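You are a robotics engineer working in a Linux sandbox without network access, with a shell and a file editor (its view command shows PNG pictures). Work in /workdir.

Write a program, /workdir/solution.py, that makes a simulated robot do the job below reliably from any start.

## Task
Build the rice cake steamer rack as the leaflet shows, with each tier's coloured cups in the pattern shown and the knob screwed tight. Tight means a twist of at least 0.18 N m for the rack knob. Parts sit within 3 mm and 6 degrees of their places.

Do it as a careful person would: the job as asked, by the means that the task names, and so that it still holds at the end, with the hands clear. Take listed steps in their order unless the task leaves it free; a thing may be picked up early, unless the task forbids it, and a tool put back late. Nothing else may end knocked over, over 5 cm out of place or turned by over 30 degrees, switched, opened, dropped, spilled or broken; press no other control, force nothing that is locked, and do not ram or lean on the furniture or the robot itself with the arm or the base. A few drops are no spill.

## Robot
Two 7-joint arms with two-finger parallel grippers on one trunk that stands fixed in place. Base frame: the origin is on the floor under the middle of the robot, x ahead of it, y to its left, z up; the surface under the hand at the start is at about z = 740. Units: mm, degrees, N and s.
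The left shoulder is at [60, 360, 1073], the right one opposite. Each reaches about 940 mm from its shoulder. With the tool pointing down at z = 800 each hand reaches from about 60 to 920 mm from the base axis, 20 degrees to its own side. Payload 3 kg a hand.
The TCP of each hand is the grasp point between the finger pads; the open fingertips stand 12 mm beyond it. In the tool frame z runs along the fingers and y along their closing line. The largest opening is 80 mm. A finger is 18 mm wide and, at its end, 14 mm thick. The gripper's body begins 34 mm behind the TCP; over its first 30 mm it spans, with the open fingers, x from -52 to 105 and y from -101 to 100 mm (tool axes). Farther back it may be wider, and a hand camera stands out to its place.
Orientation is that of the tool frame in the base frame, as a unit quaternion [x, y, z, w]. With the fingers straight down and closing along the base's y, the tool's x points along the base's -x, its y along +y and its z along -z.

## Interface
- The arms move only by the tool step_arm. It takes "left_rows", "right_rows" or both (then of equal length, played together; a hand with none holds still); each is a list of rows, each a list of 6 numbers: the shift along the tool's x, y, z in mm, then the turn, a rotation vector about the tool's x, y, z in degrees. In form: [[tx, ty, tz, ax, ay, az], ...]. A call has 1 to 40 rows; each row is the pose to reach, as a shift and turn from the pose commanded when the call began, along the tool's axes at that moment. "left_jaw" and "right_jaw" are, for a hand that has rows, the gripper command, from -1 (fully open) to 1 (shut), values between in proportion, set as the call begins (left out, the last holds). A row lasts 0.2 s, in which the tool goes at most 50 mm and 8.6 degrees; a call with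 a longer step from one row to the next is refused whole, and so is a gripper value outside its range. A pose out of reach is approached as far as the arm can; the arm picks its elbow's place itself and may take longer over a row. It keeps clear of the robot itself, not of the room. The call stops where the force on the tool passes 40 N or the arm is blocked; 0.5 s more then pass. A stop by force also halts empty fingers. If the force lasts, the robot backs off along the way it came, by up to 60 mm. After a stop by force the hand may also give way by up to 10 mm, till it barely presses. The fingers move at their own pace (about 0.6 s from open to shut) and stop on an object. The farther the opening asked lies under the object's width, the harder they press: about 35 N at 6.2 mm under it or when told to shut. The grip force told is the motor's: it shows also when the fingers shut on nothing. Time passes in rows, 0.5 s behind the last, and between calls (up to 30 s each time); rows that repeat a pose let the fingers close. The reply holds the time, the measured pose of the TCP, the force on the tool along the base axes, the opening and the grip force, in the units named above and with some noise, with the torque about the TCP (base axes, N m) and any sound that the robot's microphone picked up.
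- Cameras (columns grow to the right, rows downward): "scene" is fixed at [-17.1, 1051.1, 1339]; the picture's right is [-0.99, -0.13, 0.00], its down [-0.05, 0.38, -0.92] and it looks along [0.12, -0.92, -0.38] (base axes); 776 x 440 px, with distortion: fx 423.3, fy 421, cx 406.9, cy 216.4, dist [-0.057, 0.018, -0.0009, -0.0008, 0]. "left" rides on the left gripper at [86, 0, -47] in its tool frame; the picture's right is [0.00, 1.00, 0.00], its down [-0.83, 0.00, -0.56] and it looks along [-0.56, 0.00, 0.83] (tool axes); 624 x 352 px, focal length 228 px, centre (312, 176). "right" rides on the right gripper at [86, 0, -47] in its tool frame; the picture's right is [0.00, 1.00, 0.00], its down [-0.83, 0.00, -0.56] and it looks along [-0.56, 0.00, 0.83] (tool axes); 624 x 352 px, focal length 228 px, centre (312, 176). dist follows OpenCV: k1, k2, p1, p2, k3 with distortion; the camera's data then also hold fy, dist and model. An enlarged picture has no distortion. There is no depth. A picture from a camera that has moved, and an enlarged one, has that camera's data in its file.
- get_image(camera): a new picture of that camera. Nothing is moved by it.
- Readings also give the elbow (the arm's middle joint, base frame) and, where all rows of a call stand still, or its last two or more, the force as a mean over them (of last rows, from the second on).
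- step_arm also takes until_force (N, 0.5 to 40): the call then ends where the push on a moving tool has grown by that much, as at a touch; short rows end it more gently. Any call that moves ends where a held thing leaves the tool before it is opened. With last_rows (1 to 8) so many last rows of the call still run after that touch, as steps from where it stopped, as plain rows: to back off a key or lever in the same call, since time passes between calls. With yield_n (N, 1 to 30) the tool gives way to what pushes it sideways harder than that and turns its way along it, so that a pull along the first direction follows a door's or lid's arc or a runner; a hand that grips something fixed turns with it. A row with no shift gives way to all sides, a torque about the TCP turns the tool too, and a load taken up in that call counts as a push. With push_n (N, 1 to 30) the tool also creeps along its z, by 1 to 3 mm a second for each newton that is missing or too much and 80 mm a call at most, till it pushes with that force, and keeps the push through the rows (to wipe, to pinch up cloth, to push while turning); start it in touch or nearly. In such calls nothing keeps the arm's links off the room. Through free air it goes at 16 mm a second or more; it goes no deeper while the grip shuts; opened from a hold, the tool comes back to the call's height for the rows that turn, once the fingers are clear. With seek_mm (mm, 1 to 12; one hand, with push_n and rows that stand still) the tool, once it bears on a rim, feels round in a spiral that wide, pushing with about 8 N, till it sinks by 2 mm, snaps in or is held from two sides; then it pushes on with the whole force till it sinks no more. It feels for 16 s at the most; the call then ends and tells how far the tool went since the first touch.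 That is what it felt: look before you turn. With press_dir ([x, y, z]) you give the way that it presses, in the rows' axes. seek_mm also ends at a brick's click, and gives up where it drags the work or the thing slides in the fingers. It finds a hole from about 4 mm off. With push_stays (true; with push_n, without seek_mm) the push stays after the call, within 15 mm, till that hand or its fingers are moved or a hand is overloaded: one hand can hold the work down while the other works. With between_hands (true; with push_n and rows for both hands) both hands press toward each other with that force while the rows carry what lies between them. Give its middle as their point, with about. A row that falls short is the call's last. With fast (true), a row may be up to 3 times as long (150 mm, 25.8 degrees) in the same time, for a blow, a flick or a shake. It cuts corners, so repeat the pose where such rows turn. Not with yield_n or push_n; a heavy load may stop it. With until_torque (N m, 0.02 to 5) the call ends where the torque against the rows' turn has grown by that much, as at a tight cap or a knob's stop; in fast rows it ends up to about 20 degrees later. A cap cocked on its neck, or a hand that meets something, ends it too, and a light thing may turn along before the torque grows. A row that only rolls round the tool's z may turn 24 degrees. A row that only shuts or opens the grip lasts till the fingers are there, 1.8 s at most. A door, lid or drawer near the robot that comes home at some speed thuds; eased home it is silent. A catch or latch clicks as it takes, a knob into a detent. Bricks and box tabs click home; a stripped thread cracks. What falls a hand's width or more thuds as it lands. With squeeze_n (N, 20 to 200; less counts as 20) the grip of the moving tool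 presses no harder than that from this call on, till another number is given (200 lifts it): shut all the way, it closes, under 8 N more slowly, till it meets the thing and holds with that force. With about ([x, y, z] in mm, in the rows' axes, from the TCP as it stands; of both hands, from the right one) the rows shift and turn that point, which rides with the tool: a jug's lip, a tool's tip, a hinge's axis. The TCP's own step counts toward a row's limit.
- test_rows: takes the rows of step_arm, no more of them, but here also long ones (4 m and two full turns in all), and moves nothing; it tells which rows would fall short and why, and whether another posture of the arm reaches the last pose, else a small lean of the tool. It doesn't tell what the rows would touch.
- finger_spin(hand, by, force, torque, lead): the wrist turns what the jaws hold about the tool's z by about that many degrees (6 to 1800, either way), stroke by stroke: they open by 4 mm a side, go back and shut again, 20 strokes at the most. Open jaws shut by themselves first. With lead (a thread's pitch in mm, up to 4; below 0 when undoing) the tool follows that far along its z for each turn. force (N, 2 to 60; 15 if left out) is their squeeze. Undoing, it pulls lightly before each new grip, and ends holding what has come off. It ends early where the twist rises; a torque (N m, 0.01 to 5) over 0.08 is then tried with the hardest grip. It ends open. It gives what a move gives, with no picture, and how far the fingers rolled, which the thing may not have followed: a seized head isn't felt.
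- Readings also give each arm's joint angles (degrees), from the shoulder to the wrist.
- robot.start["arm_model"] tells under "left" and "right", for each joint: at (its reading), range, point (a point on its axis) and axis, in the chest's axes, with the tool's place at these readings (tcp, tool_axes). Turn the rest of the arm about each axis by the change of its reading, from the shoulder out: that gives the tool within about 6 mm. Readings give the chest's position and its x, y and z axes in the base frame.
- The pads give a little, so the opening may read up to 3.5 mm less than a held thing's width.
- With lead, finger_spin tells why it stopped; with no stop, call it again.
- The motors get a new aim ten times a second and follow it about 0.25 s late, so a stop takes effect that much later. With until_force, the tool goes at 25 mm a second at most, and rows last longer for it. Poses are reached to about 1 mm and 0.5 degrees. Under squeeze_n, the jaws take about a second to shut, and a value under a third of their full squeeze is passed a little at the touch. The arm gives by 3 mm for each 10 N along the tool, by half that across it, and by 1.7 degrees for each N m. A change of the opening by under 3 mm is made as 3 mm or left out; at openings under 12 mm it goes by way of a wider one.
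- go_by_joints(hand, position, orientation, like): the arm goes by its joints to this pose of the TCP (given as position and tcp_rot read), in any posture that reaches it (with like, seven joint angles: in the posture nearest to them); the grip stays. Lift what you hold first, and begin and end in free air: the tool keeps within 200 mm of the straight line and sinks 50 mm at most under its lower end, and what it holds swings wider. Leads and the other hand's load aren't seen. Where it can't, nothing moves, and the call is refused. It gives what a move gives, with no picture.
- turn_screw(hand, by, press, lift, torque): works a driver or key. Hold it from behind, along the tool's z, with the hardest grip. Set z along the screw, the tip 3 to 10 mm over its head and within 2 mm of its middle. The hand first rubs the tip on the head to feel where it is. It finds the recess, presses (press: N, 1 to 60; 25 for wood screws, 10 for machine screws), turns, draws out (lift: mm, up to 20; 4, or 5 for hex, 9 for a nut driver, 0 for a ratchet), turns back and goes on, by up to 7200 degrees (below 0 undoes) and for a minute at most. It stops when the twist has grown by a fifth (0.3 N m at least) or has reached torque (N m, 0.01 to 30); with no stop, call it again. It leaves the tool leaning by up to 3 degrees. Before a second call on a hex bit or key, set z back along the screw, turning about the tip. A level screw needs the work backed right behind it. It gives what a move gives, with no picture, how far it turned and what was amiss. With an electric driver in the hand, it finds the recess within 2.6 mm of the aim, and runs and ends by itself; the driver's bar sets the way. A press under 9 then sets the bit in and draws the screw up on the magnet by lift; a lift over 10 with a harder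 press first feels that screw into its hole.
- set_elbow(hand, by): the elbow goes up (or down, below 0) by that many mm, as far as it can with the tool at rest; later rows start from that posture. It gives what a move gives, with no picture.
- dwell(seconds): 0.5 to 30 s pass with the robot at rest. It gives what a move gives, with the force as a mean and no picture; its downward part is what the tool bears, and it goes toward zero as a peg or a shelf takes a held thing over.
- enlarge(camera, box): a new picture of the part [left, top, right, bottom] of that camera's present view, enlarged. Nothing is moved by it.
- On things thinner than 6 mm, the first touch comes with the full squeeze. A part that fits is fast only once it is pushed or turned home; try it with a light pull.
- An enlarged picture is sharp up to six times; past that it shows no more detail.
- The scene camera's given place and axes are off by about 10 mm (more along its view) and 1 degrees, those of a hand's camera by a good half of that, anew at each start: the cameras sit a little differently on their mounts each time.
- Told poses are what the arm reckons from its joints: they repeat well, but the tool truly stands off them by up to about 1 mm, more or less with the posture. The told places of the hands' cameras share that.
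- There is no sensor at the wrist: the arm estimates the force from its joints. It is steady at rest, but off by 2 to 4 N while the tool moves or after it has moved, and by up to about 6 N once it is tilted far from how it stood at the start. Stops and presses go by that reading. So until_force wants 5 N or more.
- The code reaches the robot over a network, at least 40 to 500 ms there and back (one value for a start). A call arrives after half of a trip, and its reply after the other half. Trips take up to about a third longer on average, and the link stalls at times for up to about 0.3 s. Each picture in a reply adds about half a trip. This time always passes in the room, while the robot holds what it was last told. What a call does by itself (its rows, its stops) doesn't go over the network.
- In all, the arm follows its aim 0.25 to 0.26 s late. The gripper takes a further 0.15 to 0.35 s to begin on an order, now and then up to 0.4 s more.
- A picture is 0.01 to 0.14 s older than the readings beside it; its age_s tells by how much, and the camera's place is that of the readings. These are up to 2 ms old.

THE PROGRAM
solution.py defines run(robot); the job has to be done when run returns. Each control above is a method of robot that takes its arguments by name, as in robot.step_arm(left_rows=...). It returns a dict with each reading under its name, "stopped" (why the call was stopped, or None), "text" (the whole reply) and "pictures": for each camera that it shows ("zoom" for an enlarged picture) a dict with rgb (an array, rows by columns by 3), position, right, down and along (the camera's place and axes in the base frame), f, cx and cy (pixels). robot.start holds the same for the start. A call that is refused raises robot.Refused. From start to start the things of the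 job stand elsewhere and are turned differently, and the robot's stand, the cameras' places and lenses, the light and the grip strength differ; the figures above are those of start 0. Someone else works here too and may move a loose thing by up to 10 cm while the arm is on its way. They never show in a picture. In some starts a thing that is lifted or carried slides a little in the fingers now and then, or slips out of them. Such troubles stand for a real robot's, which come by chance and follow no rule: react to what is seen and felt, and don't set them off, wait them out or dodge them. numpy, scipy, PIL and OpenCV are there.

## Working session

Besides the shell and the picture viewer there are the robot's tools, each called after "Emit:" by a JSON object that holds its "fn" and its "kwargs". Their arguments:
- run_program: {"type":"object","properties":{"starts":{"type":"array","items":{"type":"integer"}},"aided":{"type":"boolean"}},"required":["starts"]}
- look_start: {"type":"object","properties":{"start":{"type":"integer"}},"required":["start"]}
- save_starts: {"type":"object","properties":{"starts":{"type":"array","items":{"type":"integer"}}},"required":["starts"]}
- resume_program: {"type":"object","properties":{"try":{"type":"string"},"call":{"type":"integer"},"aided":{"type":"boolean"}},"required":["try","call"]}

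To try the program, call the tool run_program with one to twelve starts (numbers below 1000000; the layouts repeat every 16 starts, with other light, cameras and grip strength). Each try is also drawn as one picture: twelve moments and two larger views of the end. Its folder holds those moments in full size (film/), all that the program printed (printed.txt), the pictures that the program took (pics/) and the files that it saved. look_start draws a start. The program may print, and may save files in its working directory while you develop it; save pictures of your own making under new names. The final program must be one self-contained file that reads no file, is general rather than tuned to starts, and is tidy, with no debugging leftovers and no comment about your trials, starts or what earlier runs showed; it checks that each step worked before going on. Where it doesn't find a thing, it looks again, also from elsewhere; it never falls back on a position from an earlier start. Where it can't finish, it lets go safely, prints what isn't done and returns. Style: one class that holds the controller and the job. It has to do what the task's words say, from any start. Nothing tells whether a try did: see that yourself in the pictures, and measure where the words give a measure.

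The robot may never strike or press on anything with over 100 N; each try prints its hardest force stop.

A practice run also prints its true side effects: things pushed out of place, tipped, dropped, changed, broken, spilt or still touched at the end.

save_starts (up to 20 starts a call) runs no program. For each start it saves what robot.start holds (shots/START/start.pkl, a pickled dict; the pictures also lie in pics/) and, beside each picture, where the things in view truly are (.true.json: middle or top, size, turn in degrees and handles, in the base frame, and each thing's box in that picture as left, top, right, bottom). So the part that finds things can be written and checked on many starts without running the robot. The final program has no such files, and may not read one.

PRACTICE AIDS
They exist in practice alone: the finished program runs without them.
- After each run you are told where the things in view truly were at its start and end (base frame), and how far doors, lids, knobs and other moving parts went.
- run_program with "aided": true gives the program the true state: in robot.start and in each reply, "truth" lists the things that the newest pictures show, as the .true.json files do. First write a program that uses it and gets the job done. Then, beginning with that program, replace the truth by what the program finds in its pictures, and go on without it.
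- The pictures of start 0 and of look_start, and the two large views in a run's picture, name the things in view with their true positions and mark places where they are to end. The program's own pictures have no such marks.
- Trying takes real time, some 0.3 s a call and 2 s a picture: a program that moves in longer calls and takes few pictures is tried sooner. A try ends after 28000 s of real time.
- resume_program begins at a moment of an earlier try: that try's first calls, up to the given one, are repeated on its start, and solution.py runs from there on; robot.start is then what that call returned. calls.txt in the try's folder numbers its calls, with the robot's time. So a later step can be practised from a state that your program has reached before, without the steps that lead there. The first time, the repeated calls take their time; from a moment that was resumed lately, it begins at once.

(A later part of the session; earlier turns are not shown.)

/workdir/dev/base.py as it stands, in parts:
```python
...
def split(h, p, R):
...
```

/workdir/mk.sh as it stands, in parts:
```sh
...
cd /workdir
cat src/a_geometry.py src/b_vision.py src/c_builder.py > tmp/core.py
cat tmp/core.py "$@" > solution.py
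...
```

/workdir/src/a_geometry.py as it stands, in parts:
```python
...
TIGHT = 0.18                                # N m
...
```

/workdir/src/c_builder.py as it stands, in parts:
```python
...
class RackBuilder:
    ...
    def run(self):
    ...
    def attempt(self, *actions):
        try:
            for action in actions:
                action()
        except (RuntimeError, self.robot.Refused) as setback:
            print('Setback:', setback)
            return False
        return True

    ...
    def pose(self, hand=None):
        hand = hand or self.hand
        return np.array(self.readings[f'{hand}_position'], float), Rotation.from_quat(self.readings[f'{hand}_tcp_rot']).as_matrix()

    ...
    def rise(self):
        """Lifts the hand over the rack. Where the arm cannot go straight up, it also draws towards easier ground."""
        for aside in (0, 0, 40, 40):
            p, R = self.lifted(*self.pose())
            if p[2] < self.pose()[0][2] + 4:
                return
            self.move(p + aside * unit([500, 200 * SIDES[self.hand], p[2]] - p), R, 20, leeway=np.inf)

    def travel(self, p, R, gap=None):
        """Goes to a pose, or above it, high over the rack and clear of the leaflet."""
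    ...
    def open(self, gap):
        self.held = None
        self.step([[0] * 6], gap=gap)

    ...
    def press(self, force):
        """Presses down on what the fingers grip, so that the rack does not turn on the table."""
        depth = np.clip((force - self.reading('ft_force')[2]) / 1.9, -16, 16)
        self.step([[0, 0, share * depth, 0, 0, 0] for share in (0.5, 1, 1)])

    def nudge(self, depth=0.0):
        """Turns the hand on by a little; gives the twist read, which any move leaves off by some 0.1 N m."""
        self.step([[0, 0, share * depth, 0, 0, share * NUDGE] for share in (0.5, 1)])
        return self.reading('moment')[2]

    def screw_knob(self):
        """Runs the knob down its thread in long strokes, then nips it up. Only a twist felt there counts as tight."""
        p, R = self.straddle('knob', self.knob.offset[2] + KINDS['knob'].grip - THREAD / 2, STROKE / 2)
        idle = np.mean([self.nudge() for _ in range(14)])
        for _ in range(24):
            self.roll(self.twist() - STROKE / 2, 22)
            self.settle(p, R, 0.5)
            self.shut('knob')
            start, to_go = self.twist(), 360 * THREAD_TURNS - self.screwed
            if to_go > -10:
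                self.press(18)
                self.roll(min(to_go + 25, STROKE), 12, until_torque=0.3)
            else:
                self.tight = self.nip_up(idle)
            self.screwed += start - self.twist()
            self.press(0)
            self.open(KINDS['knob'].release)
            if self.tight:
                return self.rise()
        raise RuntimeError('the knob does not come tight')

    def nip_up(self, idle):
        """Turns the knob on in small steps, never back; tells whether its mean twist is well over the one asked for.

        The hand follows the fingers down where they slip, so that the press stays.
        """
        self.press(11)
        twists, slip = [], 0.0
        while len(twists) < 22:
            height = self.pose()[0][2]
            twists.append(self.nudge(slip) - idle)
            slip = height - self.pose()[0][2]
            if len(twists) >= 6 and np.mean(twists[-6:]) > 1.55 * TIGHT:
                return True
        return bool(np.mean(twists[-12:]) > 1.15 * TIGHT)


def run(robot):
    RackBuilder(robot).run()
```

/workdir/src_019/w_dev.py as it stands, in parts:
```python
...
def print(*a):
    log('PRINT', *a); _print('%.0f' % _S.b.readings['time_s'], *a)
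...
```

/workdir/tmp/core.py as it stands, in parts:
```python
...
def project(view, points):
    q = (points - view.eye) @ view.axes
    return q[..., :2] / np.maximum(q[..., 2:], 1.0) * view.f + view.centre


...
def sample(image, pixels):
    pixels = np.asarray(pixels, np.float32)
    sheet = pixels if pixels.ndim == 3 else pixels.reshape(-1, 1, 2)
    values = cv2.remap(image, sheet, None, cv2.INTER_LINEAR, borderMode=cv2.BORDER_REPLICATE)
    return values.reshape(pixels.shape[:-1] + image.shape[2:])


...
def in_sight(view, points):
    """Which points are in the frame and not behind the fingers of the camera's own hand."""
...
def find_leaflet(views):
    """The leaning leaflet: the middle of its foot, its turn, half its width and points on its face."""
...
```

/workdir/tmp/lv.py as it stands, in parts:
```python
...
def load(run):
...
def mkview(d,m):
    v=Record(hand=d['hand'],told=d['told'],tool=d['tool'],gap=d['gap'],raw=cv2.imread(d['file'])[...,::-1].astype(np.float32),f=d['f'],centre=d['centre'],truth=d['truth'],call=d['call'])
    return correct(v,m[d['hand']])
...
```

```bash
cd /workdir; ls runs/020_start50/pics | head -12; cat tmp/lv.py | head -40
```

```text
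000_left.json
000_left.png
000_right.json
000_right.png
000_scene.json
000_scene.png
004_left.json
004_left.png
006_left.json
006_left.png
009_left.json
009_left.png
import pickle,glob,numpy as np,cv2,sys
sys.path.insert(0,'/workdir/tmp')
from core import *
np.set_printoptions(precision=1,suppress=True,linewidth=200)
def load(run):
    V,m=pickle.load(open(f'/workdir/runs/{run}/views.pkl','rb'))
    F=[x for x in sorted(glob.glob(f'/workdir/runs/{run}/pics/*.png'),key=lambda x:int(x.split('/')[-1].split('_')[0])) if '/000_' not in x]
    assert len(F)==len(V),(len(F),len(V))
    for d,f in zip(V,F): d['file']=f
    for h in m:
        if not isinstance(m[h],Record):
            m[h]=Record(mount=m[h],cast=np.ones(3,np.float32))
            m[h].cast=colour_cast([Record(view=mkview(d,m),p=np.r_[true_of(d,'base',None,np.zeros(3))['centre'][:2],755]) for d in V[8:16] if d['hand']==h])
    return V,m
def mkview(d,m):
    v=Record(hand=d['hand'],told=d['told'],tool=d['tool'],gap=d['gap'],raw=cv2.imread(d['file'])[...,::-1].astype(np.float32),f=d['f'],centre=d['centre'],truth=d['truth'],call=d['call'])
    return correct(v,m[d['hand']])
def true_of(d,kind,colour,p):
    c=[t for t in d['truth'] if {'base':'rack base'}.get(kind,kind) in t['name'] and (not colour or colour in t['name']) and 'yaw' in t]
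    return min(c,key=lambda t:np.linalg.norm(np.array(t['centre'])-p)) if c else None
def draw(v,part,scale=3,box=None,col=(0,0,255)):
    im=cv2.resize(np.clip(v.rgb[...,::-1],0,255).astype(np.uint8),None,fx=scale,fy=scale,interpolation=cv2.INTER_CUBIC)
    for q,c in part:
        pts=outline(q,v.eye)[0]; ok=in_sight(v,pts)
        for (x,y) in (project(v,pts[ok])+.5)*scale: cv2.circle(im,(int(x),int(y)),1,c,-1)
    if box is not None: im=im[box[1]*scale:box[3]*scale,box[0]*scale:box[2]*scale]
    return im
```

```bash
cd /workdir; cat > tmp/leaf16.py <<'E'
from lv import *
import os
runs={}
for r in sorted(glob.glob('/workdir/runs/0[12][0-9]_start*')):
    if os.path.exists(r+'/views.pkl') and os.path.basename(r)[:3] in ('016','019','020','012','013','014','015'): runs[int(r.split('start')[1])%16]=os.path.basename(r)
tiles=[]
for k in range(16):
    if k not in runs: tiles.append(np.zeros((200,400,3),np.uint8)); continue
    V,m=load(runs[k]); views=[mkview(d,m) for d in V[:8]]
    L=find_leaflet(views); F=L.face.reshape(38,26,3)
    o,u,w=F[-1,-1],F[0,-1]-F[-1,-1],F[-1,0]-F[-1,-1]
    g=o+np.linspace(0,1,400)[None,:,None]*u+np.linspace(0,1,200)[:,None,None]*w
    v=max(views,key=lambda v:in_sight(v,g).mean()-1e-4*np.linalg.norm(v.eye-g[100,200]))
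    im=np.clip(sample(v.rgb,project(v,g)),0,255).astype(np.uint8)[...,::-1].copy()
    cv2.putText(im,str(k),(2,20),0,.7,(0,0,255),2); tiles.append(im)
print(runs)
cv2.imwrite('/workdir/tmp/leaf16.png',np.vstack([np.hstack(tiles[i:i+4]) for i in range(0,16,4)]))
E
cd tmp && python leaf16.py
```

```text
{0: '019_start48', 1: '019_start49', 5: '020_start69', 2: '020_start50', 3: '020_start51', 4: '020_start52', 6: '020_start54', 7: '020_start55', 8: '019_start56', 9: '020_start57', 10: '020_start58', 11: '020_start59', 13: '020_start61', 14: '020_start62', 15: '019_start63', 12: '020_start76'}
```

View /workdir/tmp/leaf16.png

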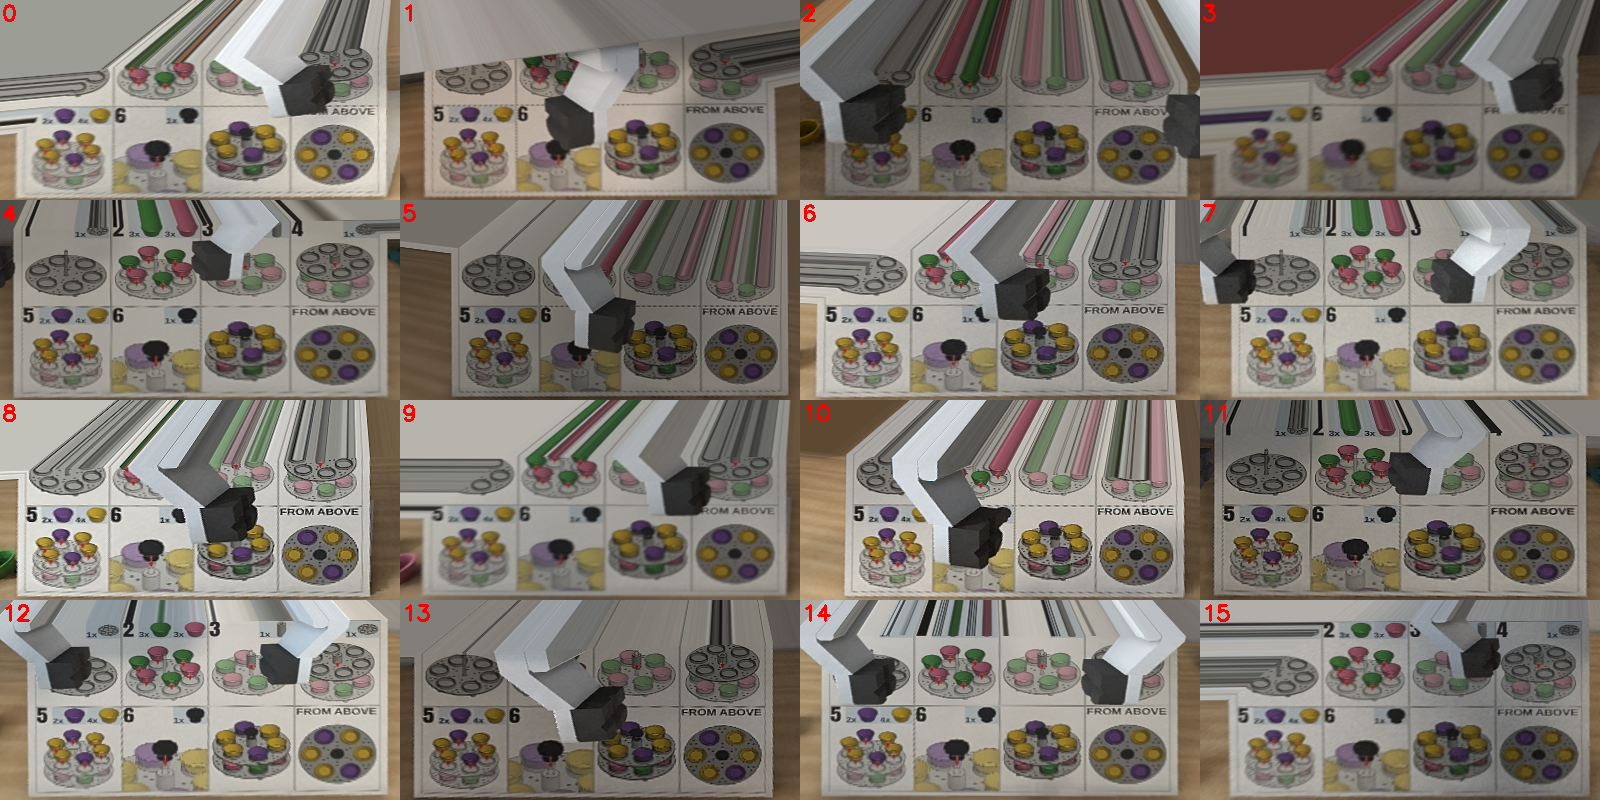

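```bash
cd /workdir; grep -h "Setback" runs/0*/dev.txt | sed 's/.*Setback: //' | cut -c1-70 | sort | uniq -c | sort -rn; grep -H "slipped" runs/0*/dev.txt | cut -c1-110; grep -H -c thud runs/0*/dev.txt | grep -v ":0"; grep -B6 -A3 "slipped" runs/020_start51/dev.txt | cut -c1-250
```

```text
     48 the right arm fell short
      6 there is no way to take the cup
      4 there is no way to take the spacer
      4 there is no room to grip the cup
      4 the cup cannot be put in place as it is held
      3 the spacer slipped out of the fingers
      3 the hand met something on its way to the cup
      3 the fingers did not close on the cup
      3 the cup did not go home
      3 no spacer is in sight
      2 the base is no longer where it was
      2 a cup is not in its place
      1 the left arm fell short
      1 the knob does not come tight
      1 no pink cup is in sight
      1 no green cup is in sight and in reach
      1 no green cup is in sight
      1 a knob is not in its place
runs/012_start37/dev.txt: 427.6 #235 PRINT Setback: the spacer slipped out of the fingers
runs/016_start38/dev.txt: 279.8 #185 PRINT Setback: the spacer slipped out of the fingers
runs/020_start51/dev.txt: 285.9 #187 PRINT Setback: the spacer slipped out of the fingers
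 274.6 #179     fit 1 (4, 0.5, 0.2)  spacer [ 383.6 -186.3  774. ] tilt0.0 q0.31 err[-0.4 -1.3  8. ] T.tilt0 T.yaw3
 276.6 #181     fit 2 (4, 2.5, 6)  spacer [ 383.6 -184.6  765.4] tilt0.6 q0.74 err[-0.4  0.4 -0.6] T.tilt0 T.yaw3
 276.6 #181     fit 2 (4, 0.5, 0.2)  spacer [ 383.6 -184.1  765.7] tilt0.1 q0.73 err[-0.4  0.9 -0.3] T.tilt0 T.yaw3
 276.6 #181     fit 2 (4, 0.5, 0.2)  spacer [ 384.4 -181.4  773.9] tilt0.0 q0.41 err[0.4 3.6 7.9] T.tilt0 T.yaw3
 284.1 #186   shut spacer [383.9, -183.9, 783.7] 21.10 33.30
 284.1 #187    reply left [384.4, -183.8, 896.3] [0.6, 2.3, -2.3] 0.00 ['stopped in row 7 (left hand): the held thing left the tool; the commanded pose is now the measured one'] stopped in row 7 (left hand): the held thing left the tool; 
 285.9 #187 PRINT Setback: the spacer slipped out of the fingers
 313.1 #207   track True 140 [571.6 -76.5 755. ] -100.95 -100.95 err[-0.4  0.5  0. ] T.tilt0 T.yaw-101
 316.1 #209   track True 140 [572.2 -76.4 755. ] -100.94 -100.94 err[0.2 0.6 0. ] T.tilt0 T.yaw-101
 316.1 #209     fit 2 (4, 3, 5) pink cup [ 559.1 -138.2  771.1] tilt2.8 q0.72 err[-0.9  0.8  1.1] T.tilt0 T.yaw-162
```

```bash
cd /workdir; python - <<'E'
def sub(f,a,b):
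    s=open(f).read(); assert s.count(a)==1,(s.count(a),a); open(f,'w').write(s.replace(a,b))
A,C,W='src/a_geometry.py','src/c_builder.py','src/w_dev.py'
sub(C,"except (RuntimeError, self.robot.Refused) as setback:","except (RuntimeError, ValueError, self.robot.Refused) as setback:")
sub(C,"for aside in (0, 0, 40, 40):","for aside in (0, 0, 40, 40, 0):")
sub(C,"""p[2]] - p), R, 20, leeway=np.inf)
""","""p[2]] - p), R, 20, leeway=np.inf)
        raise RuntimeError(f'the {self.hand} hand cannot rise')
""")
sub(C,"gives the twist read, which any move","gives the torque read, which any move")
sub(C,"then nips it up. Only a twist felt there counts as tight.","then nips it up. Only a torque felt there counts as tight.")
sub(C,"""                self.tight = self.nip_up(idle)
""","""                torque = self.nip_up(idle)
                self.tight = bool(torque > 1.15 * TIGHT)
                print(f'The knob takes {torque:.2f} N m.')
""")
s=open(C).read()
i,j=s.index("    def nip_up("),s.index("def run(robot):")
s=s[:i]+'''    def nip_up(self, idle):
        """Turns the knob on in small steps, never back, till the mean torque is well over the one asked for; gives that mean.

        The hand follows the fingers down where they slip, so that the press stays.
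        """
        self.press(11)
        torques, slip = [], 0.0
        while len(torques) < 22:
            height = self.pose()[0][2]
            torques.append(self.nudge(slip) - idle)
            slip = height - self.pose()[0][2]
            if len(torques) >= 6 and np.mean(torques[-6:]) > 1.55 * TIGHT:
                return np.mean(torques[-6:])
        return np.mean(torques[-12:])


'''+s[j:]
open(C,'w').write(s)
E
./mk.sh; python - <<'E'
import ast,builtins,re
src=open('/workdir/solution.py').read(); t=ast.parse(src)
top={n.name for n in t.body if isinstance(n,(ast.FunctionDef,ast.ClassDef))}|{x.id for n in t.body if isinstance(n,ast.Assign) for x in ast.walk(n) if isinstance(x,ast.Name) and isinstance(x.ctx,ast.Store)}
print('unused:',[n for n in top if len(re.findall(r'\b'+n+r'\b',src))<2])
C=[n for n in t.body if isinstance(n,ast.ClassDef)]; print(len(C),'class')
print('unused methods:',[m.name for m in C[0].body if isinstance(m,ast.FunctionDef) and 'self.'+m.name not in src])
print('longest',max(map(len,src.split('\n'))), 'opens', re.findall(r'\bopen\(.{12}',src))
E
```

```text
 1421  8878 70737 solution.py
unused: []
1 class
unused methods: ['__init__', 'run']
longest 137 opens ['open(KINDS[seat.k', 'open(KINDS[kind].', 'open(self.reading', "open(KINDS['tier'", "open(KINDS['knob'"]
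```

Emit:
{"fn": "run_program", "kwargs": {"starts": [200,217,234,251,268,285,302,319,336,353,372,391]}}

```text
start 200: the program ran to its end; ended at 805 s after 500 calls; force stops 0; side effects: none; picture: runs/021_start200/film.png
truly, at the start (base frame, mm): steamer rack base middle [616.0, 49.0, 800.0], turned -86.0 degrees; pink cake cup middle [454.0, 329.0, 762.0], turned 99.0 degrees; green cake cup middle [506.0, 409.0, 762.0], turned -41.0 degrees; pink cake cup middle [675.0, 413.0, 762.0], turned -90.0 degrees; green cake cup middle [834.0, 363.0, 754.0], turned 35.0 degrees; pink cake cup middle [391.0, 232.0, 762.0], turned 12.0 degrees; green cake cup middle [689.0, 256.0, 762.0], turned 115.0 degrees; yellow cake cup middle [495.0, 231.0, 762.0], turned -108.0 degrees; yellow cake cup middle [844.0, 454.0, 754.0], turned 7.0 degrees; purple cake cup middle [700.0, 520.0, 754.0], turned -100.0 degrees; yellow cake cup middle [596.0, 210.0, 762.0], turned 72.0 degrees; yellow cake cup middle [373.0, 332.0, 758.0], turned 139.0 degrees; purple cake cup middle [592.0, 413.0, 762.0], turned -90.0 degrees; spacer tube middle [396.0, 143.0, 766.0], turned -119.0 degrees; steamer rack tier middle [590.0, -165.0, 767.0], turned 0.0 degrees; rack knob middle [427.0, -173.0, 763.0], turned 96.0 degrees
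truly, at the end (base frame, mm): steamer rack base middle [618.0, 50.0, 800.0], turned -85.0 degrees; green cake cup middle [566.0, 13.0, 770.0], turned -6.0 degrees; pink cake cup middle [624.0, -13.0, 770.0], turned -166.0 degrees; green cake cup middle [613.0, 114.0, 770.0], turned 40.0 degrees; pink cake cup middle [561.0, 77.0, 770.0], turned 76.0 degrees; green cake cup middle [676.0, 23.0, 770.0], turned 110.0 degrees; yellow cake cup middle [676.0, 22.0, 826.0], turned -124.0 degrees; yellow cake cup middle [615.0, 114.0, 826.0], turned -50.0 degrees; purple cake cup middle [672.0, 86.0, 826.0], turned -158.0 degrees; yellow cake cup middle [623.0, -14.0, 826.0], turned 56.0 degrees; yellow cake cup middle [562.0, 80.0, 826.0], turned 4.0 degrees; purple cake cup middle [566.0, 14.0, 826.0], turned -76.0 degrees; spacer tube middle [618.0, 49.0, 782.0], turned -114.0 degrees; steamer rack tier middle [618.0, 50.0, 827.0], turned 34.0 degrees; rack knob middle [618.0, 50.0, 861.0], turned 89.0 degrees; white cake box right front ear middle [461.0, 699.0, 741.0], turned to -0.0 degrees (shut 90.0, open 0.0)
truly, parts that move: white cake box right front ear turns from 90 (shut) to 0 (open) degrees: -0 at the start, -0 to -0 on the way, -0 at the end
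The knob takes 0.40 N m.
The rack is built.

start 217: the program ran to its end; ended at 1652 s after 971 calls; force stops 0; side effects: none; picture: runs/021_start217/film.png
truly, at the start (base frame, mm): steamer rack base middle [586.0, -166.0, 800.0], turned -90.0 degrees; pink cake cup middle [541.0, 22.0, 762.0], turned 162.0 degrees; green cake cup middle [390.0, 8.0, 762.0], turned 19.0 degrees; pink cake cup middle [795.0, 116.0, 754.0], turned 46.0 degrees; green cake cup middle [508.0, 102.0, 762.0], turned -134.0 degrees; pink cake cup middle [620.0, 318.0, 754.0], turned -154.0 degrees; green cake cup middle [824.0, 208.0, 754.0], turned 53.0 degrees; yellow cake cup middle [698.0, 60.0, 762.0], turned 65.0 degrees; yellow cake cup middle [674.0, 215.0, 762.0], turned -128.0 degrees; purple cake cup middle [487.0, 184.0, 762.0], turned -137.0 degrees; yellow cake cup middle [623.0, -4.0, 759.0], turned -172.0 degrees; yellow cake cup middle [401.0, 228.0, 762.0], turned 94.0 degrees; purple cake cup middle [591.0, 213.0, 762.0], turned -90.0 degrees; spacer tube middle [709.0, -242.0, 766.0], turned -7.0 degrees; steamer rack tier middle [605.0, -425.0, 767.0], turned -72.0 degrees; rack knob middle [393.0, -469.0, 763.0], turned 138.0 degrees
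truly, at the end (base frame, mm): steamer rack base middle [588.0, -166.0, 800.0], turned -97.0 degrees; pink cake cup middle [580.0, -231.0, 770.0], turned 95.0 degrees; green cake cup middle [640.0, -205.0, 770.0], turned 31.0 degrees; pink cake cup middle [537.0, -128.0, 770.0], turned -92.0 degrees; green cake cup middle [529.0, -192.0, 770.0], turned 119.0 degrees; green cake cup middle [598.0, -103.0, 770.0], turned -7.0 degrees; yellow cake cup middle [578.0, -230.0, 826.0], turned 86.0 degrees; yellow cake cup middle [540.0, -126.0, 826.0], turned -148.0 degrees; purple cake cup middle [648.0, -144.0, 826.0], turned -176.0 degrees; yellow cake cup middle [598.0, -105.0, 826.0], turned -160.0 degrees; yellow cake cup middle [639.0, -208.0, 826.0], turned 67.0 degrees; purple cake cup middle [530.0, -190.0, 826.0], turned -129.0 degrees; steamer rack tier middle [589.0, -166.0, 827.0], turned -39.0 degrees; rack knob middle [588.0, -166.0, 861.0], turned 75.0 degrees; white cake box inner wall middle [408.0, 610.0, 741.0], turned to -0.0 degrees (shut 90.0, open 0.0); white cake box wall top middle [435.0, 610.0, 741.0], turned to -0.0 degrees (shut 90.0, open 0.0)
truly, parts that move: white cake box inner wall turns from 90 (shut) to 0 (open) degrees: -0 at the start, -0 to -0 on the way, -0 at the end; white cake box wall top turns from 90 (shut) to 0 (open) degrees: -0 at the start, -0 to -0 on the way, -0 at the end
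Setback: the base is no longer where it was
Setback: the rack is not in sight
Setback: no green cup is in sight and in reach
Setback: the rack is not in sight
Setback: no green cup is in sight and in reach
Setback: the rack is not in sight
Setback: the rack is not in sight
Setback: the rack is not in sight
Setback: the rack is not in sight
Setback: the rack is not in sight
The knob takes 0.38 N m.
The rack is built.

start 234: the program ran to its end; ended at 1019 s after 603 calls; force stops 0; side effects: none; picture: runs/021_start234/film.png
truly, at the start (base frame, mm): steamer rack base middle [583.0, 44.0, 800.0], turned -82.0 degrees; pink cake cup middle [652.0, 462.0, 759.0], turned 92.0 degrees; green cake cup middle [353.0, 210.0, 759.0], turned 64.0 degrees; pink cake cup middle [687.0, 386.0, 762.0], turned 8.0 degrees; green cake cup middle [428.0, 292.0, 762.0], turned -49.0 degrees; pink cake cup middle [451.0, 414.0, 762.0], turned -98.0 degrees; green cake cup middle [660.0, 226.0, 762.0], turned -147.0 degrees; yellow cake cup middle [481.0, 201.0, 762.0], turned 112.0 degrees; yellow cake cup middle [721.0, 511.0, 754.0], turned 95.0 degrees; purple cake cup middle [489.0, 519.0, 754.0], turned -21.0 degrees; yellow cake cup middle [572.0, 258.0, 762.0], turned -93.0 degrees; yellow cake cup middle [355.0, 396.0, 759.0], turned 80.0 degrees; purple cake cup middle [571.0, 408.0, 762.0], turned -90.0 degrees; spacer tube middle [381.0, -45.0, 766.0], turned 66.0 degrees; steamer rack tier middle [622.0, -247.0, 767.0], turned -88.0 degrees; rack knob middle [393.0, -295.0, 763.0], turned 2.0 degrees
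truly, at the end (base frame, mm): steamer rack base middle [584.0, 42.0, 800.0], turned -83.0 degrees; pink cake cup middle [526.0, 67.0, 770.0], turned 170.0 degrees; green cake cup middle [576.0, 106.0, 770.0], turned -157.0 degrees; pink cake cup middle [636.0, 80.0, 770.0], turned -56.0 degrees; green cake cup middle [533.0, 3.0, 770.0], turned 7.0 degrees; pink cake cup middle [592.0, -21.0, 770.0], turned -171.0 degrees; green cake cup middle [643.0, 17.0, 770.0], turned -150.0 degrees; yellow cake cup middle [644.0, 17.0, 826.0], turned 60.0 degrees; yellow cake cup middle [577.0, 104.0, 826.0], turned 72.0 degrees; purple cake cup middle [635.0, 79.0, 826.0], turned -75.0 degrees; yellow cake cup middle [593.0, -21.0, 826.0], turned -86.0 degrees; yellow cake cup middle [526.0, 66.0, 826.0], turned -34.0 degrees; purple cake cup middle [534.0, 3.0, 826.0], turned -73.0 degrees; spacer tube middle [584.0, 42.0, 782.0], turned 92.0 degrees; steamer rack tier middle [584.0, 42.0, 827.0], turned -83.0 degrees; rack knob middle [584.0, 42.0, 861.0], turned -4.0 degrees
Setback: the base is no longer where it was
Setback: the cup did not go home
The knob takes 0.28 N m.
The rack is built.

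start 251: the program ran to its end; ended at 866 s after 524 calls; force stops 0; side effects: none; picture: runs/021_start251/film.png
truly, at the start (base frame, mm): steamer rack base middle [513.0, 69.0, 800.0], turned -86.0 degrees; pink cake cup middle [496.0, 336.0, 762.0], turned -37.0 degrees; green cake cup middle [305.0, 527.0, 754.0], turned 18.0 degrees; pink cake cup middle [585.0, 466.0, 759.0], turned -47.0 degrees; green cake cup middle [408.0, 330.0, 762.0], turned -90.0 degrees; pink cake cup middle [294.0, 213.0, 762.0], turned 158.0 degrees; green cake cup middle [612.0, 219.0, 762.0], turned 88.0 degrees; yellow cake cup middle [419.0, 252.0, 762.0], turned 115.0 degrees; yellow cake cup middle [414.0, 523.0, 754.0], turned -176.0 degrees; purple cake cup middle [355.0, 416.0, 762.0], turned -137.0 degrees; yellow cake cup middle [601.0, 360.0, 762.0], turned -94.0 degrees; yellow cake cup middle [537.0, 245.0, 762.0], turned -110.0 degrees; purple cake cup middle [491.0, 413.0, 762.0], turned -90.0 degrees; steamer rack tier middle [487.0, -272.0, 767.0], turned 18.0 degrees; wide white board middle [450.0, 330.0, 744.0], turned -90.0 degrees; white cake box right side middle [468.0, 700.0, 741.0], turned to -0.0 degrees (shut 90.0, open 0.0)
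truly, at the end (base frame, mm): steamer rack base middle [516.0, 67.0, 800.0], turned -87.0 degrees; pink cake cup middle [522.0, 2.0, 770.0], turned -105.0 degrees; green cake cup middle [512.0, 131.0, 770.0], turned 52.0 degrees; green cake cup middle [463.0, 30.0, 770.0], turned -46.0 degrees; pink cake cup middle [458.0, 96.0, 770.0], turned 30.0 degrees; green cake cup middle [575.0, 36.0, 770.0], turned 63.0 degrees; yellow cake cup middle [574.0, 38.0, 826.0], turned 98.0 degrees; yellow cake cup middle [460.0, 95.0, 826.0], turned 177.0 degrees; purple cake cup middle [464.0, 31.0, 826.0], turned 45.0 degrees; yellow cake cup middle [513.0, 130.0, 826.0], turned -111.0 degrees; yellow cake cup middle [520.0, 3.0, 826.0], turned -147.0 degrees; purple cake cup middle [570.0, 101.0, 826.0], turned -137.0 degrees; steamer rack tier middle [516.0, 67.0, 827.0], turned 33.0 degrees; rack knob middle [516.0, 67.0, 861.0], turned -93.0 degrees; white cake box right front ear middle [361.0, 700.0, 741.0], turned to -0.0 degrees (shut 90.0, open 0.0); white cake box right side middle [468.0, 700.0, 741.0], turned to -0.0 degrees (shut 90.0, open 0.0)
truly, parts that move: white cake box right side turns from 90 (shut) to 0 (open) degrees: -0 at the start, -0 to -0 on the way, -0 at the end; white cake box right front ear turns from 90 (shut) to 0 (open) degrees: -0 at the start, -0 to -0 on the way, -0 at the end
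The knob takes 0.43 N m.
The rack is built.

start 268: the program ran to its end; ended at 891 s after 540 calls; force stops 0; side effects: none; picture: runs/021_start268/film.png
truly, at the start (base frame, mm): steamer rack base middle [518.0, 59.0, 800.0], turned -90.0 degrees; pink cake cup middle [542.0, 392.0, 762.0], turned -95.0 degrees; green cake cup middle [331.0, 219.0, 762.0], turned 115.0 degrees; pink cake cup middle [400.0, 532.0, 754.0], turned 175.0 degrees; green cake cup middle [277.0, 368.0, 762.0], turned 88.0 degrees; pink cake cup middle [568.0, 309.0, 762.0], turned 52.0 degrees; green cake cup middle [578.0, 218.0, 762.0], turned 25.0 degrees; yellow cake cup middle [766.0, 418.0, 754.0], turned 82.0 degrees; yellow cake cup middle [670.0, 504.0, 754.0], turned -159.0 degrees; purple cake cup middle [315.0, 444.0, 762.0], turned -5.0 degrees; yellow cake cup middle [478.0, 205.0, 762.0], turned -55.0 degrees; yellow cake cup middle [255.0, 439.0, 759.0], turned 83.0 degrees; purple cake cup middle [472.0, 406.0, 762.0], turned -91.0 degrees; spacer tube middle [315.0, -395.0, 766.0], turned 1.0 degrees; steamer rack tier middle [543.0, -232.0, 767.0], turned 178.0 degrees; rack knob middle [332.0, -52.0, 755.0], turned -71.0 degrees
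truly, at the end (base frame, mm): steamer rack base middle [518.0, 59.0, 800.0], turned -95.0 degrees; green cake cup middle [523.0, 123.0, 770.0], turned -76.0 degrees; pink cake cup middle [467.0, 96.0, 770.0], turned 67.0 degrees; green cake cup middle [571.0, 21.0, 770.0], turned 19.0 degrees; yellow cake cup middle [572.0, 23.0, 826.0], turned 67.0 degrees; yellow cake cup middle [524.0, 123.0, 826.0], turned -39.0 degrees; yellow cake cup middle [466.0, 96.0, 826.0], turned -23.0 degrees; purple cake cup middle [577.0, 87.0, 826.0], turned -146.0 degrees; steamer rack tier middle [518.0, 59.0, 827.0], turned -155.0 degrees; rack knob middle [518.0, 59.0, 861.0], turned -100.0 degrees; white cake box right front ear middle [361.0, 699.0, 741.0], turned to -0.0 degrees (shut 90.0, open 0.0); folded orange t-shirt middle [605.0, -525.0, 771.0], turned -89.0 degrees; white cake box right side middle [468.0, 699.0, 741.0], turned to -0.0 degrees (shut 90.0, open 0.0); folded grey t-shirt middle [615.0, -521.0, 750.0], turned -91.0 degrees; white cake box right back ear middle [574.0, 700.0, 741.0], turned to 0.0 degrees (shut 90.0, open 0.0); wide white board middle [430.0, 323.0, 744.0], turned -91.0 degrees
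truly, parts that move: white cake box right lid wing turns from 90 (shut) to 0 (open) degrees: 0 at the start, 0 to 0 on the way, 0 at the end; white cake box right front ear turns from 90 (shut) to 0 (open) degrees: -0 at the start, -0 to -0 on the way, -0 at the end; white cake box right side turns from 90 (shut) to 0 (open) degrees: -0 at the start, -0 to -0 on the way, -0 at the end; white cake box right back ear turns from 90 (shut) to 0 (open) degrees: 0 at the start, 0 to 0 on the way, 0 at the end
The knob takes 0.36 N m.
The rack is built.

start 285: the program ran to its end; ended at 986 s after 529 calls; force stops 0; side effects: none; picture: runs/021_start285/film.png
truly, at the start (base frame, mm): steamer rack base middle [529.0, 12.0, 800.0], turned -97.0 degrees; pink cake cup middle [810.0, 390.0, 754.0], turned -115.0 degrees; green cake cup middle [445.0, 535.0, 754.0], turned -3.0 degrees; pink cake cup middle [611.0, 287.0, 762.0], turned 89.0 degrees; green cake cup middle [578.0, 540.0, 754.0], turned 91.0 degrees; pink cake cup middle [401.0, 450.0, 762.0], turned -17.0 degrees; green cake cup middle [617.0, 208.0, 762.0], turned 127.0 degrees; yellow cake cup middle [414.0, 209.0, 762.0], turned 57.0 degrees; yellow cake cup middle [719.0, 404.0, 754.0], turned 166.0 degrees; purple cake cup middle [326.0, 236.0, 759.0], turned 151.0 degrees; yellow cake cup middle [442.0, 289.0, 762.0], turned 106.0 degrees; yellow cake cup middle [310.0, 460.0, 754.0], turned -124.0 degrees; purple cake cup middle [541.0, 413.0, 762.0], turned -90.0 degrees; steamer rack tier middle [618.0, -285.0, 767.0], turned -176.0 degrees; rack knob middle [354.0, -12.0, 755.0], turned -109.0 degrees; wide white board middle [500.0, 330.0, 744.0], turned -90.0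 degrees
truly, at the end (base frame, mm): steamer rack base middle [531.0, 12.0, 800.0], turned -101.0 degrees; pink cake cup middle [519.0, -51.0, 770.0], turned 155.0 degrees; green cake cup middle [579.0, -31.0, 770.0], turned 39.0 degrees; pink cake cup middle [482.0, 54.0, 770.0], turned 22.0 degrees; yellow cake cup middle [578.0, -32.0, 826.0], turned 44.0 degrees; yellow cake cup middle [546.0, 74.0, 826.0], turned 123.0 degrees; purple cake cup middle [591.0, 31.0, 826.0], turned 41.0 degrees; yellow cake cup middle [517.0, -51.0, 826.0], turned 61.0 degrees; yellow cake cup middle [484.0, 55.0, 826.0], turned 91.0 degrees; purple cake cup middle [471.0, -8.0, 826.0], turned -91.0 degrees; steamer rack tier middle [531.0, 12.0, 827.0], turned -162.0 degrees; rack knob middle [531.0, 12.0, 861.0], turned 158.0 degrees; white cake box right front ear middle [411.0, 700.0, 741.0], turned to -0.0 degrees (shut 90.0, open 0.0); white cake box right side middle [518.0, 700.0, 741.0], turned to -0.0 degrees (shut 90.0, open 0.0); folded orange t-shirt middle [655.0, -524.0, 771.0], turned -89.0 degrees; wide white board middle [500.0, 330.0, 744.0], turned -90.0 degrees
truly, parts that move: white cake box right front ear turns from 90 (shut) to 0 (open) degrees: -0 at the start, -0 to -0 on the way, -0 at the end; white cake box right side turns from 90 (shut) to 0 (open) degrees: -0 at the start, -0 to -0 on the way, -0 at the end
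The knob takes 0.46 N m.
The rack is built.

start 302: the program ran to its end; ended at 786 s after 501 calls; force stops 0; side effects: none; picture: runs/021_start302/film.png
truly, at the start (base frame, mm): steamer rack base middle [531.0, -109.0, 800.0], turned -95.0 degrees; pink cake cup middle [577.0, 60.0, 762.0], turned 28.0 degrees; green cake cup middle [387.0, 98.0, 762.0], turned -69.0 degrees; pink cake cup middle [411.0, 356.0, 754.0], turned 165.0 degrees; green cake cup middle [336.0, 298.0, 762.0], turned 94.0 degrees; pink cake cup middle [652.0, 142.0, 762.0], turned -50.0 degrees; green cake cup middle [796.0, 201.0, 754.0], turned -81.0 degrees; yellow cake cup middle [467.0, 61.0, 762.0], turned 19.0 degrees; yellow cake cup middle [644.0, 258.0, 762.0], turned -141.0 degrees; purple cake cup middle [324.0, 192.0, 759.0], turned 16.0 degrees; yellow cake cup middle [422.0, 195.0, 762.0], turned 153.0 degrees; yellow cake cup middle [672.0, 384.0, 754.0], turned -108.0 degrees; purple cake cup middle [541.0, 263.0, 762.0], turned -90.0 degrees; spacer tube middle [676.0, -196.0, 766.0], turned 135.0 degrees; steamer rack tier middle [402.0, -489.0, 766.0], turned -88.0 degrees; rack knob middle [337.0, -154.0, 755.0], turned -90.0 degrees
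truly, at the end (base frame, mm): steamer rack base middle [533.0, -108.0, 800.0], turned -105.0 degrees; green cake cup middle [472.0, -126.0, 770.0], turned -14.0 degrees; pink cake cup middle [487.0, -62.0, 770.0], turned 51.0 degrees; pink cake cup middle [517.0, -171.0, 770.0], turned -114.0 degrees; green cake cup middle [579.0, -154.0, 770.0], turned -105.0 degrees; yellow cake cup middle [517.0, -170.0, 826.0], turned -74.0 degrees; yellow cake cup middle [549.0, -48.0, 826.0], turned -165.0 degrees; purple cake cup middle [471.0, -126.0, 826.0], turned -138.0 degrees; yellow cake cup middle [579.0, -152.0, 826.0], turned 129.0 degrees; yellow cake cup middle [488.0, -65.0, 826.0], turned -122.0 degrees; purple cake cup middle [595.0, -91.0, 826.0], turned -114.0 degrees; steamer rack tier middle [533.0, -108.0, 827.0], turned -45.0 degrees; rack knob middle [533.0, -108.0, 861.0], turned -97.0 degrees; white cake box right front ear middle [411.0, 550.0, 741.0], turned to -0.0 degrees (shut 90.0, open 0.0); white cake box front wall middle [412.0, 660.0, 741.0], turned to -0.0 degrees (shut 90.0, open 0.0); white cake box wall top middle [385.0, 660.0, 741.0], turned to -0.0 degrees (shut 90.0, open 0.0)
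truly, parts that move: white cake box right front ear turns from 90 (shut) to 0 (open) degrees: -0 at the start, -0 to -0 on the way, -0 at the end; white cake box front wall turns from 90 (shut) to 0 (open) degrees: -0 at the start, -0 to -0 on the way, -0 at the end; white cake box wall top turns from 90 (shut) to 0 (open) degrees: -0 at the start, -0 to -0 on the way, -0 at the end
The knob takes 0.32 N m.
The rack is built.

start 319: the program ran to its end; ended at 996 s after 543 calls; force stops 0; side effects: none; picture: runs/021_start319/film.png
truly, at the start (base frame, mm): steamer rack base middle [513.0, 82.0, 800.0], turned -102.0 degrees; pink cake cup middle [476.0, 336.0, 762.0], turned -87.0 degrees; green cake cup middle [266.0, 266.0, 754.0], turned 168.0 degrees; pink cake cup middle [733.0, 504.0, 754.0], turned -102.0 degrees; green cake cup middle [408.0, 380.0, 762.0], turned -90.0 degrees; pink cake cup middle [466.0, 586.0, 754.0], turned 116.0 degrees; green cake cup middle [644.0, 571.0, 754.0], turned -51.0 degrees; yellow cake cup middle [592.0, 418.0, 762.0], turned -81.0 degrees; yellow cake cup middle [687.0, 395.0, 754.0], turned 160.0 degrees; purple cake cup middle [340.0, 580.0, 754.0], turned -93.0 degrees; yellow cake cup middle [500.0, 258.0, 762.0], turned -54.0 degrees; yellow cake cup middle [315.0, 426.0, 762.0], turned -177.0 degrees; purple cake cup middle [491.0, 463.0, 762.0], turned -90.0 degrees; spacer tube middle [323.0, 59.0, 766.0], turned 180.0 degrees; steamer rack tier middle [502.0, -188.0, 767.0], turned -82.0 degrees; rack knob middle [335.0, -146.0, 763.0], turned 166.0 degrees
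truly, at the end (base frame, mm): steamer rack base middle [512.0, 80.0, 800.0], turned -124.0 degrees; pink cake cup middle [483.0, 137.0, 770.0], turned -87.0 degrees; green cake cup middle [447.0, 85.0, 770.0], turned 4.0 degrees; green cake cup middle [547.0, 133.0, 770.0], turned -64.0 degrees; green cake cup middle [540.0, 20.0, 770.0], turned -125.0 degrees; yellow cake cup middle [547.0, 132.0, 826.0], turned -135.0 degrees; yellow cake cup middle [474.0, 26.0, 826.0], turned 57.0 degrees; purple cake cup middle [449.0, 83.0, 826.0], turned -47.0 degrees; yellow cake cup middle [540.0, 22.0, 826.0], turned -99.0 degrees; yellow cake cup middle [484.0, 136.0, 826.0], turned -8.0 degrees; purple cake cup middle [575.0, 74.0, 826.0], turned 176.0 degrees; steamer rack tier middle [512.0, 79.0, 827.0], turned -64.0 degrees; rack knob middle [512.0, 80.0, 861.0], turned 150.0 degrees; folded orange t-shirt middle [605.0, -474.0, 771.0], turned -89.0 degrees; wide white board middle [450.0, 380.0, 744.0], turned -90.0 degrees; white cake box right front ear middle [361.0, 750.0, 741.0], turned to -0.0 degrees (shut 90.0, open 0.0)
truly, parts that move: white cake box right front ear turns from 90 (shut) to 0 (open) degrees: -0 at the start, -0 to -0 on the way, -0 at the end
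Setback: no pink cup is in sight and in reach
The knob takes 0.29 N m.
The rack is built.

start 336: the program ran to its end; ended at 960 s after 537 calls; force stops 1, the hardest at 40 N; side effects: none; picture: runs/021_start336/film.png
truly, at the start (base frame, mm): steamer rack base middle [575.0, -172.0, 800.0], turned -87.0 degrees; pink cake cup middle [672.0, 173.0, 762.0], turned -108.0 degrees; green cake cup middle [405.0, 122.0, 762.0], turned 64.0 degrees; pink cake cup middle [715.0, 254.0, 759.0], turned 135.0 degrees; green cake cup middle [498.0, 126.0, 762.0], turned -90.0 degrees; pink cake cup middle [492.0, 206.0, 762.0], turned 55.0 degrees; green cake cup middle [688.0, 19.0, 762.0], turned 125.0 degrees; yellow cake cup middle [485.0, 18.0, 762.0], turned 95.0 degrees; yellow cake cup middle [696.0, 92.0, 762.0], turned 6.0 degrees; purple cake cup middle [413.0, 338.0, 754.0], turned -49.0 degrees; yellow cake cup middle [564.0, 46.0, 762.0], turned -172.0 degrees; yellow cake cup middle [576.0, 318.0, 754.0], turned -161.0 degrees; purple cake cup middle [580.0, 209.0, 762.0], turned -90.0 degrees; spacer tube middle [405.0, -233.0, 766.0], turned 18.0 degrees; steamer rack tier middle [598.0, -442.0, 767.0], turned 29.0 degrees; rack knob middle [367.0, -406.0, 755.0], turned -8.0 degrees
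truly, at the end (base frame, mm): steamer rack base middle [576.0, -172.0, 800.0], turned -95.0 degrees; pink cake cup middle [635.0, -145.0, 770.0], turned -164.0 degrees; green cake cup middle [583.0, -108.0, 770.0], turned 88.0 degrees; pink cake cup middle [522.0, -134.0, 770.0], turned 102.0 degrees; green cake cup middle [516.0, -198.0, 770.0], turned 146.0 degrees; pink cake cup middle [570.0, -237.0, 770.0], turned -21.0 degrees; green cake cup middle [630.0, -209.0, 770.0], turned 31.0 degrees; yellow cake cup middle [571.0, -236.0, 826.0], turned 69.0 degrees; yellow cake cup middle [583.0, -110.0, 826.0], turned 74.0 degrees; purple cake cup middle [519.0, -200.0, 826.0], turned 174.0 degrees; yellow cake cup middle [629.0, -211.0, 826.0], turned 143.0 degrees; yellow cake cup middle [525.0, -136.0, 826.0], turned -138.0 degrees; purple cake cup middle [636.0, -145.0, 826.0], turned -125.0 degrees; steamer rack tier middle [577.0, -172.0, 827.0], turned 25.0 degrees; rack knob middle [576.0, -172.0, 861.0], turned -45.0 degrees; white cake box inner wall middle [408.0, 610.0, 741.0], turned to -0.0 degrees (shut 90.0, open 0.0)
truly, parts that move: white cake box inner wall turns from 90 (shut) to 0 (open) degrees: -0 at the start, -0 to -0 on the way, -0 at the end
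The knob takes 0.35 N m.
The rack is built.

start 353: the program ran to its end; ended at 828 s after 531 calls; force stops 0; side effects: none; picture: runs/021_start353/film.png
truly, at the start (base frame, mm): steamer rack base middle [552.0, -80.0, 800.0], turned -101.0 degrees; pink cake cup middle [377.0, 219.0, 762.0], turned -40.0 degrees; green cake cup middle [306.0, 116.0, 754.0], turned -10.0 degrees; pink cake cup middle [677.0, 365.0, 758.0], turned 34.0 degrees; green cake cup middle [661.0, 194.0, 762.0], turned 101.0 degrees; pink cake cup middle [326.0, 304.0, 759.0], turned 33.0 degrees; green cake cup middle [619.0, 96.0, 759.0], turned 28.0 degrees; yellow cake cup middle [474.0, 96.0, 759.0], turned 75.0 degrees; yellow cake cup middle [813.0, 223.0, 754.0], turned 158.0 degrees; purple cake cup middle [464.0, 429.0, 754.0], turned -8.0 degrees; yellow cake cup middle [591.0, 401.0, 754.0], turned -125.0 degrees; yellow cake cup middle [349.0, 401.0, 754.0], turned 110.0 degrees; purple cake cup middle [542.0, 313.0, 762.0], turned -90.0 degrees; spacer tube middle [350.0, -181.0, 750.0], turned -2.0 degrees; steamer rack tier middle [537.0, -360.0, 767.0], turned -94.0 degrees; rack knob middle [360.0, -304.0, 763.0], turned 57.0 degrees
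truly, at the end (base frame, mm): steamer rack base middle [554.0, -80.0, 800.0], turned -104.0 degrees; pink cake cup middle [538.0, -142.0, 770.0], turned -103.0 degrees; green cake cup middle [492.0, -98.0, 770.0], turned 56.0 degrees; pink cake cup middle [614.0, -63.0, 770.0], turned -109.0 degrees; green cake cup middle [601.0, -124.0, 770.0], turned 88.0 degrees; pink cake cup middle [507.0, -36.0, 770.0], turned -114.0 degrees; green cake cup middle [568.0, -17.0, 770.0], turned 58.0 degrees; yellow cake cup middle [508.0, -35.0, 826.0], turned 42.0 degrees; yellow cake cup middle [569.0, -18.0, 826.0], turned 154.0 degrees; purple cake cup middle [492.0, -97.0, 826.0], turned -11.0 degrees; yellow cake cup middle [536.0, -142.0, 826.0], turned 152.0 degrees; yellow cake cup middle [600.0, -125.0, 826.0], turned 126.0 degrees; purple cake cup middle [616.0, -64.0, 826.0], turned -144.0 degrees; steamer rack tier middle [554.0, -80.0, 827.0], turned -45.0 degrees; rack knob middle [554.0, -80.0, 861.0], turned 55.0 degrees; white cake box right front ear middle [411.0, 599.0, 741.0], turned to -0.0 degrees (shut 90.0, open 0.0)
truly, parts that move: white cake box right front ear turns from 90 (shut) to 0 (open) degrees: -0 at the start, -0 to -0 on the way, -0 at the end
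The knob takes 0.30 N m.
The rack is built.

start 372: the program ran to its end; ended at 963 s after 594 calls; force stops 0; side effects: none; picture: runs/021_start372/film.png
truly, at the start (base frame, mm): steamer rack base middle [492.0, 1.0, 800.0], turned -81.0 degrees; pink cake cup middle [276.0, 375.0, 759.0], turned -171.0 degrees; green cake cup middle [273.0, 186.0, 759.0], turned 87.0 degrees; pink cake cup middle [375.0, 475.0, 754.0], turned -149.0 degrees; green cake cup middle [291.0, 451.0, 754.0], turned 36.0 degrees; pink cake cup middle [606.0, 211.0, 762.0], turned 180.0 degrees; green cake cup middle [709.0, 335.0, 754.0], turned 8.0 degrees; yellow cake cup middle [414.0, 186.0, 762.0], turned 25.0 degrees; yellow cake cup middle [581.0, 298.0, 762.0], turned -117.0 degrees; purple cake cup middle [390.0, 337.0, 762.0], turned -173.0 degrees; yellow cake cup middle [491.0, 197.0, 762.0], turned -90.0 degrees; yellow cake cup middle [325.0, 280.0, 762.0], turned -90.0 degrees; purple cake cup middle [491.0, 363.0, 762.0], turned -90.0 degrees; spacer tube middle [355.0, 18.0, 766.0], turned 173.0 degrees; steamer rack tier middle [501.0, -233.0, 767.0], turned -178.0 degrees; rack knob middle [358.0, -404.0, 755.0], turned -65.0 degrees
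truly, at the end (base frame, mm): steamer rack base middle [488.0, -4.0, 800.0], turned -91.0 degrees; pink cake cup middle [432.0, 30.0, 770.0], turned -179.0 degrees; green cake cup middle [488.0, 61.0, 770.0], turned -146.0 degrees; pink cake cup middle [545.0, 27.0, 770.0], turned -160.0 degrees; green cake cup middle [544.0, -38.0, 770.0], turned -155.0 degrees; pink cake cup middle [486.0, -70.0, 770.0], turned -171.0 degrees; green cake cup middle [432.0, -37.0, 770.0], turned 98.0 degrees; yellow cake cup middle [486.0, -67.0, 826.0], turned 25.0 degrees; yellow cake cup middle [488.0, 59.0, 826.0], turned -139.0 degrees; purple cake cup middle [543.0, 25.0, 826.0], turned 146.0 degrees; yellow cake cup middle [542.0, -36.0, 826.0], turned -52.0 degrees; yellow cake cup middle [432.0, 29.0, 826.0], turned -141.0 degrees; purple cake cup middle [431.0, -34.0, 826.0], turned 139.0 degrees; steamer rack tier middle [487.0, -4.0, 827.0], turned -151.0 degrees; rack knob middle [488.0, -4.0, 861.0], turned 49.0 degrees; white cake box right front ear middle [361.0, 650.0, 741.0], turned to -0.0 degrees (shut 90.0, open 0.0)
truly, parts that move: white cake box right front ear turns from 90 (shut) to 0 (open) degrees: -0 at the start, -0 to -0 on the way, -0 at the end
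Setback: the cup did not go home
The knob takes 0.49 N m.
The rack is built.

start 391: the program ran to its end; ended at 878 s after 582 calls; force stops 0; side effects: none; picture: runs/021_start391/film.png
truly, at the start (base frame, mm): steamer rack base middle [477.0, 72.0, 800.0], turned -83.0 degrees; pink cake cup middle [401.0, 343.0, 762.0], turned -27.0 degrees; green cake cup middle [271.0, 225.0, 758.0], turned -116.0 degrees; pink cake cup middle [689.0, 393.0, 754.0], turned 17.0 degrees; green cake cup middle [660.0, 304.0, 754.0], turned 82.0 degrees; pink cake cup middle [403.0, 535.0, 754.0], turned 178.0 degrees; green cake cup middle [562.0, 226.0, 762.0], turned 79.0 degrees; yellow cake cup middle [409.0, 247.0, 762.0], turned -90.0 degrees; yellow cake cup middle [561.0, 387.0, 762.0], turned -162.0 degrees; purple cake cup middle [606.0, 506.0, 754.0], turned -135.0 degrees; yellow cake cup middle [492.0, 247.0, 762.0], turned -90.0 degrees; yellow cake cup middle [260.0, 379.0, 754.0], turned 82.0 degrees; purple cake cup middle [492.0, 413.0, 762.0], turned -90.0 degrees; spacer tube middle [272.0, -292.0, 766.0], turned 177.0 degrees; steamer rack tier middle [425.0, -165.0, 767.0], turned 93.0 degrees; rack knob middle [259.0, -207.0, 755.0], turned 174.0 degrees
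truly, at the end (base frame, mm): steamer rack base middle [476.0, 72.0, 800.0], turned -92.0 degrees; pink cake cup middle [421.0, 106.0, 770.0], turned -138.0 degrees; green cake cup middle [418.0, 41.0, 770.0], turned 121.0 degrees; yellow cake cup middle [476.0, 8.0, 826.0], turned -145.0 degrees; yellow cake cup middle [531.0, 38.0, 826.0], turned 156.0 degrees; purple cake cup middle [421.0, 42.0, 826.0], turned -137.0 degrees; yellow cake cup middle [479.0, 136.0, 826.0], turned -92.0 degrees; yellow cake cup middle [422.0, 106.0, 826.0], turned -30.0 degrees; purple cake cup middle [532.0, 103.0, 826.0], turned -145.0 degrees; steamer rack tier middle [476.0, 72.0, 827.0], turned 89.0 degrees; rack knob middle [476.0, 72.0, 861.0], turned -160.0 degrees; white cake box right front ear middle [361.0, 699.0, 741.0], turned to -0.0 degrees (shut 90.0, open 0.0); white cake box right side middle [468.0, 699.0, 741.0], turned to -0.0 degrees (shut 90.0, open 0.0); folded orange t-shirt middle [605.0, -525.0, 771.0], turned -89.0 degrees; folded grey t-shirt middle [615.0, -521.0, 750.0], turned -91.0 degrees; white cake box right back ear middle [574.0, 700.0, 741.0], turned to 0.0 degrees (shut 90.0, open 0.0)
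truly, parts that move: white cake box right front ear turns from 90 (shut) to 0 (open) degrees: -0 at the start, -0 to -0 on the way, -0 at the end; white cake box right side turns from 90 (shut) to 0 (open) degrees: -0 at the start, -0 to -0 on the way, -0 at the end; white cake box right back ear turns from 90 (shut) to 0 (open) degrees: 0 at the start, 0 to 0 on the way, 0 at the end
Setback: a cup is not in its place
The knob takes 0.45 N m.
The rack is built.
```

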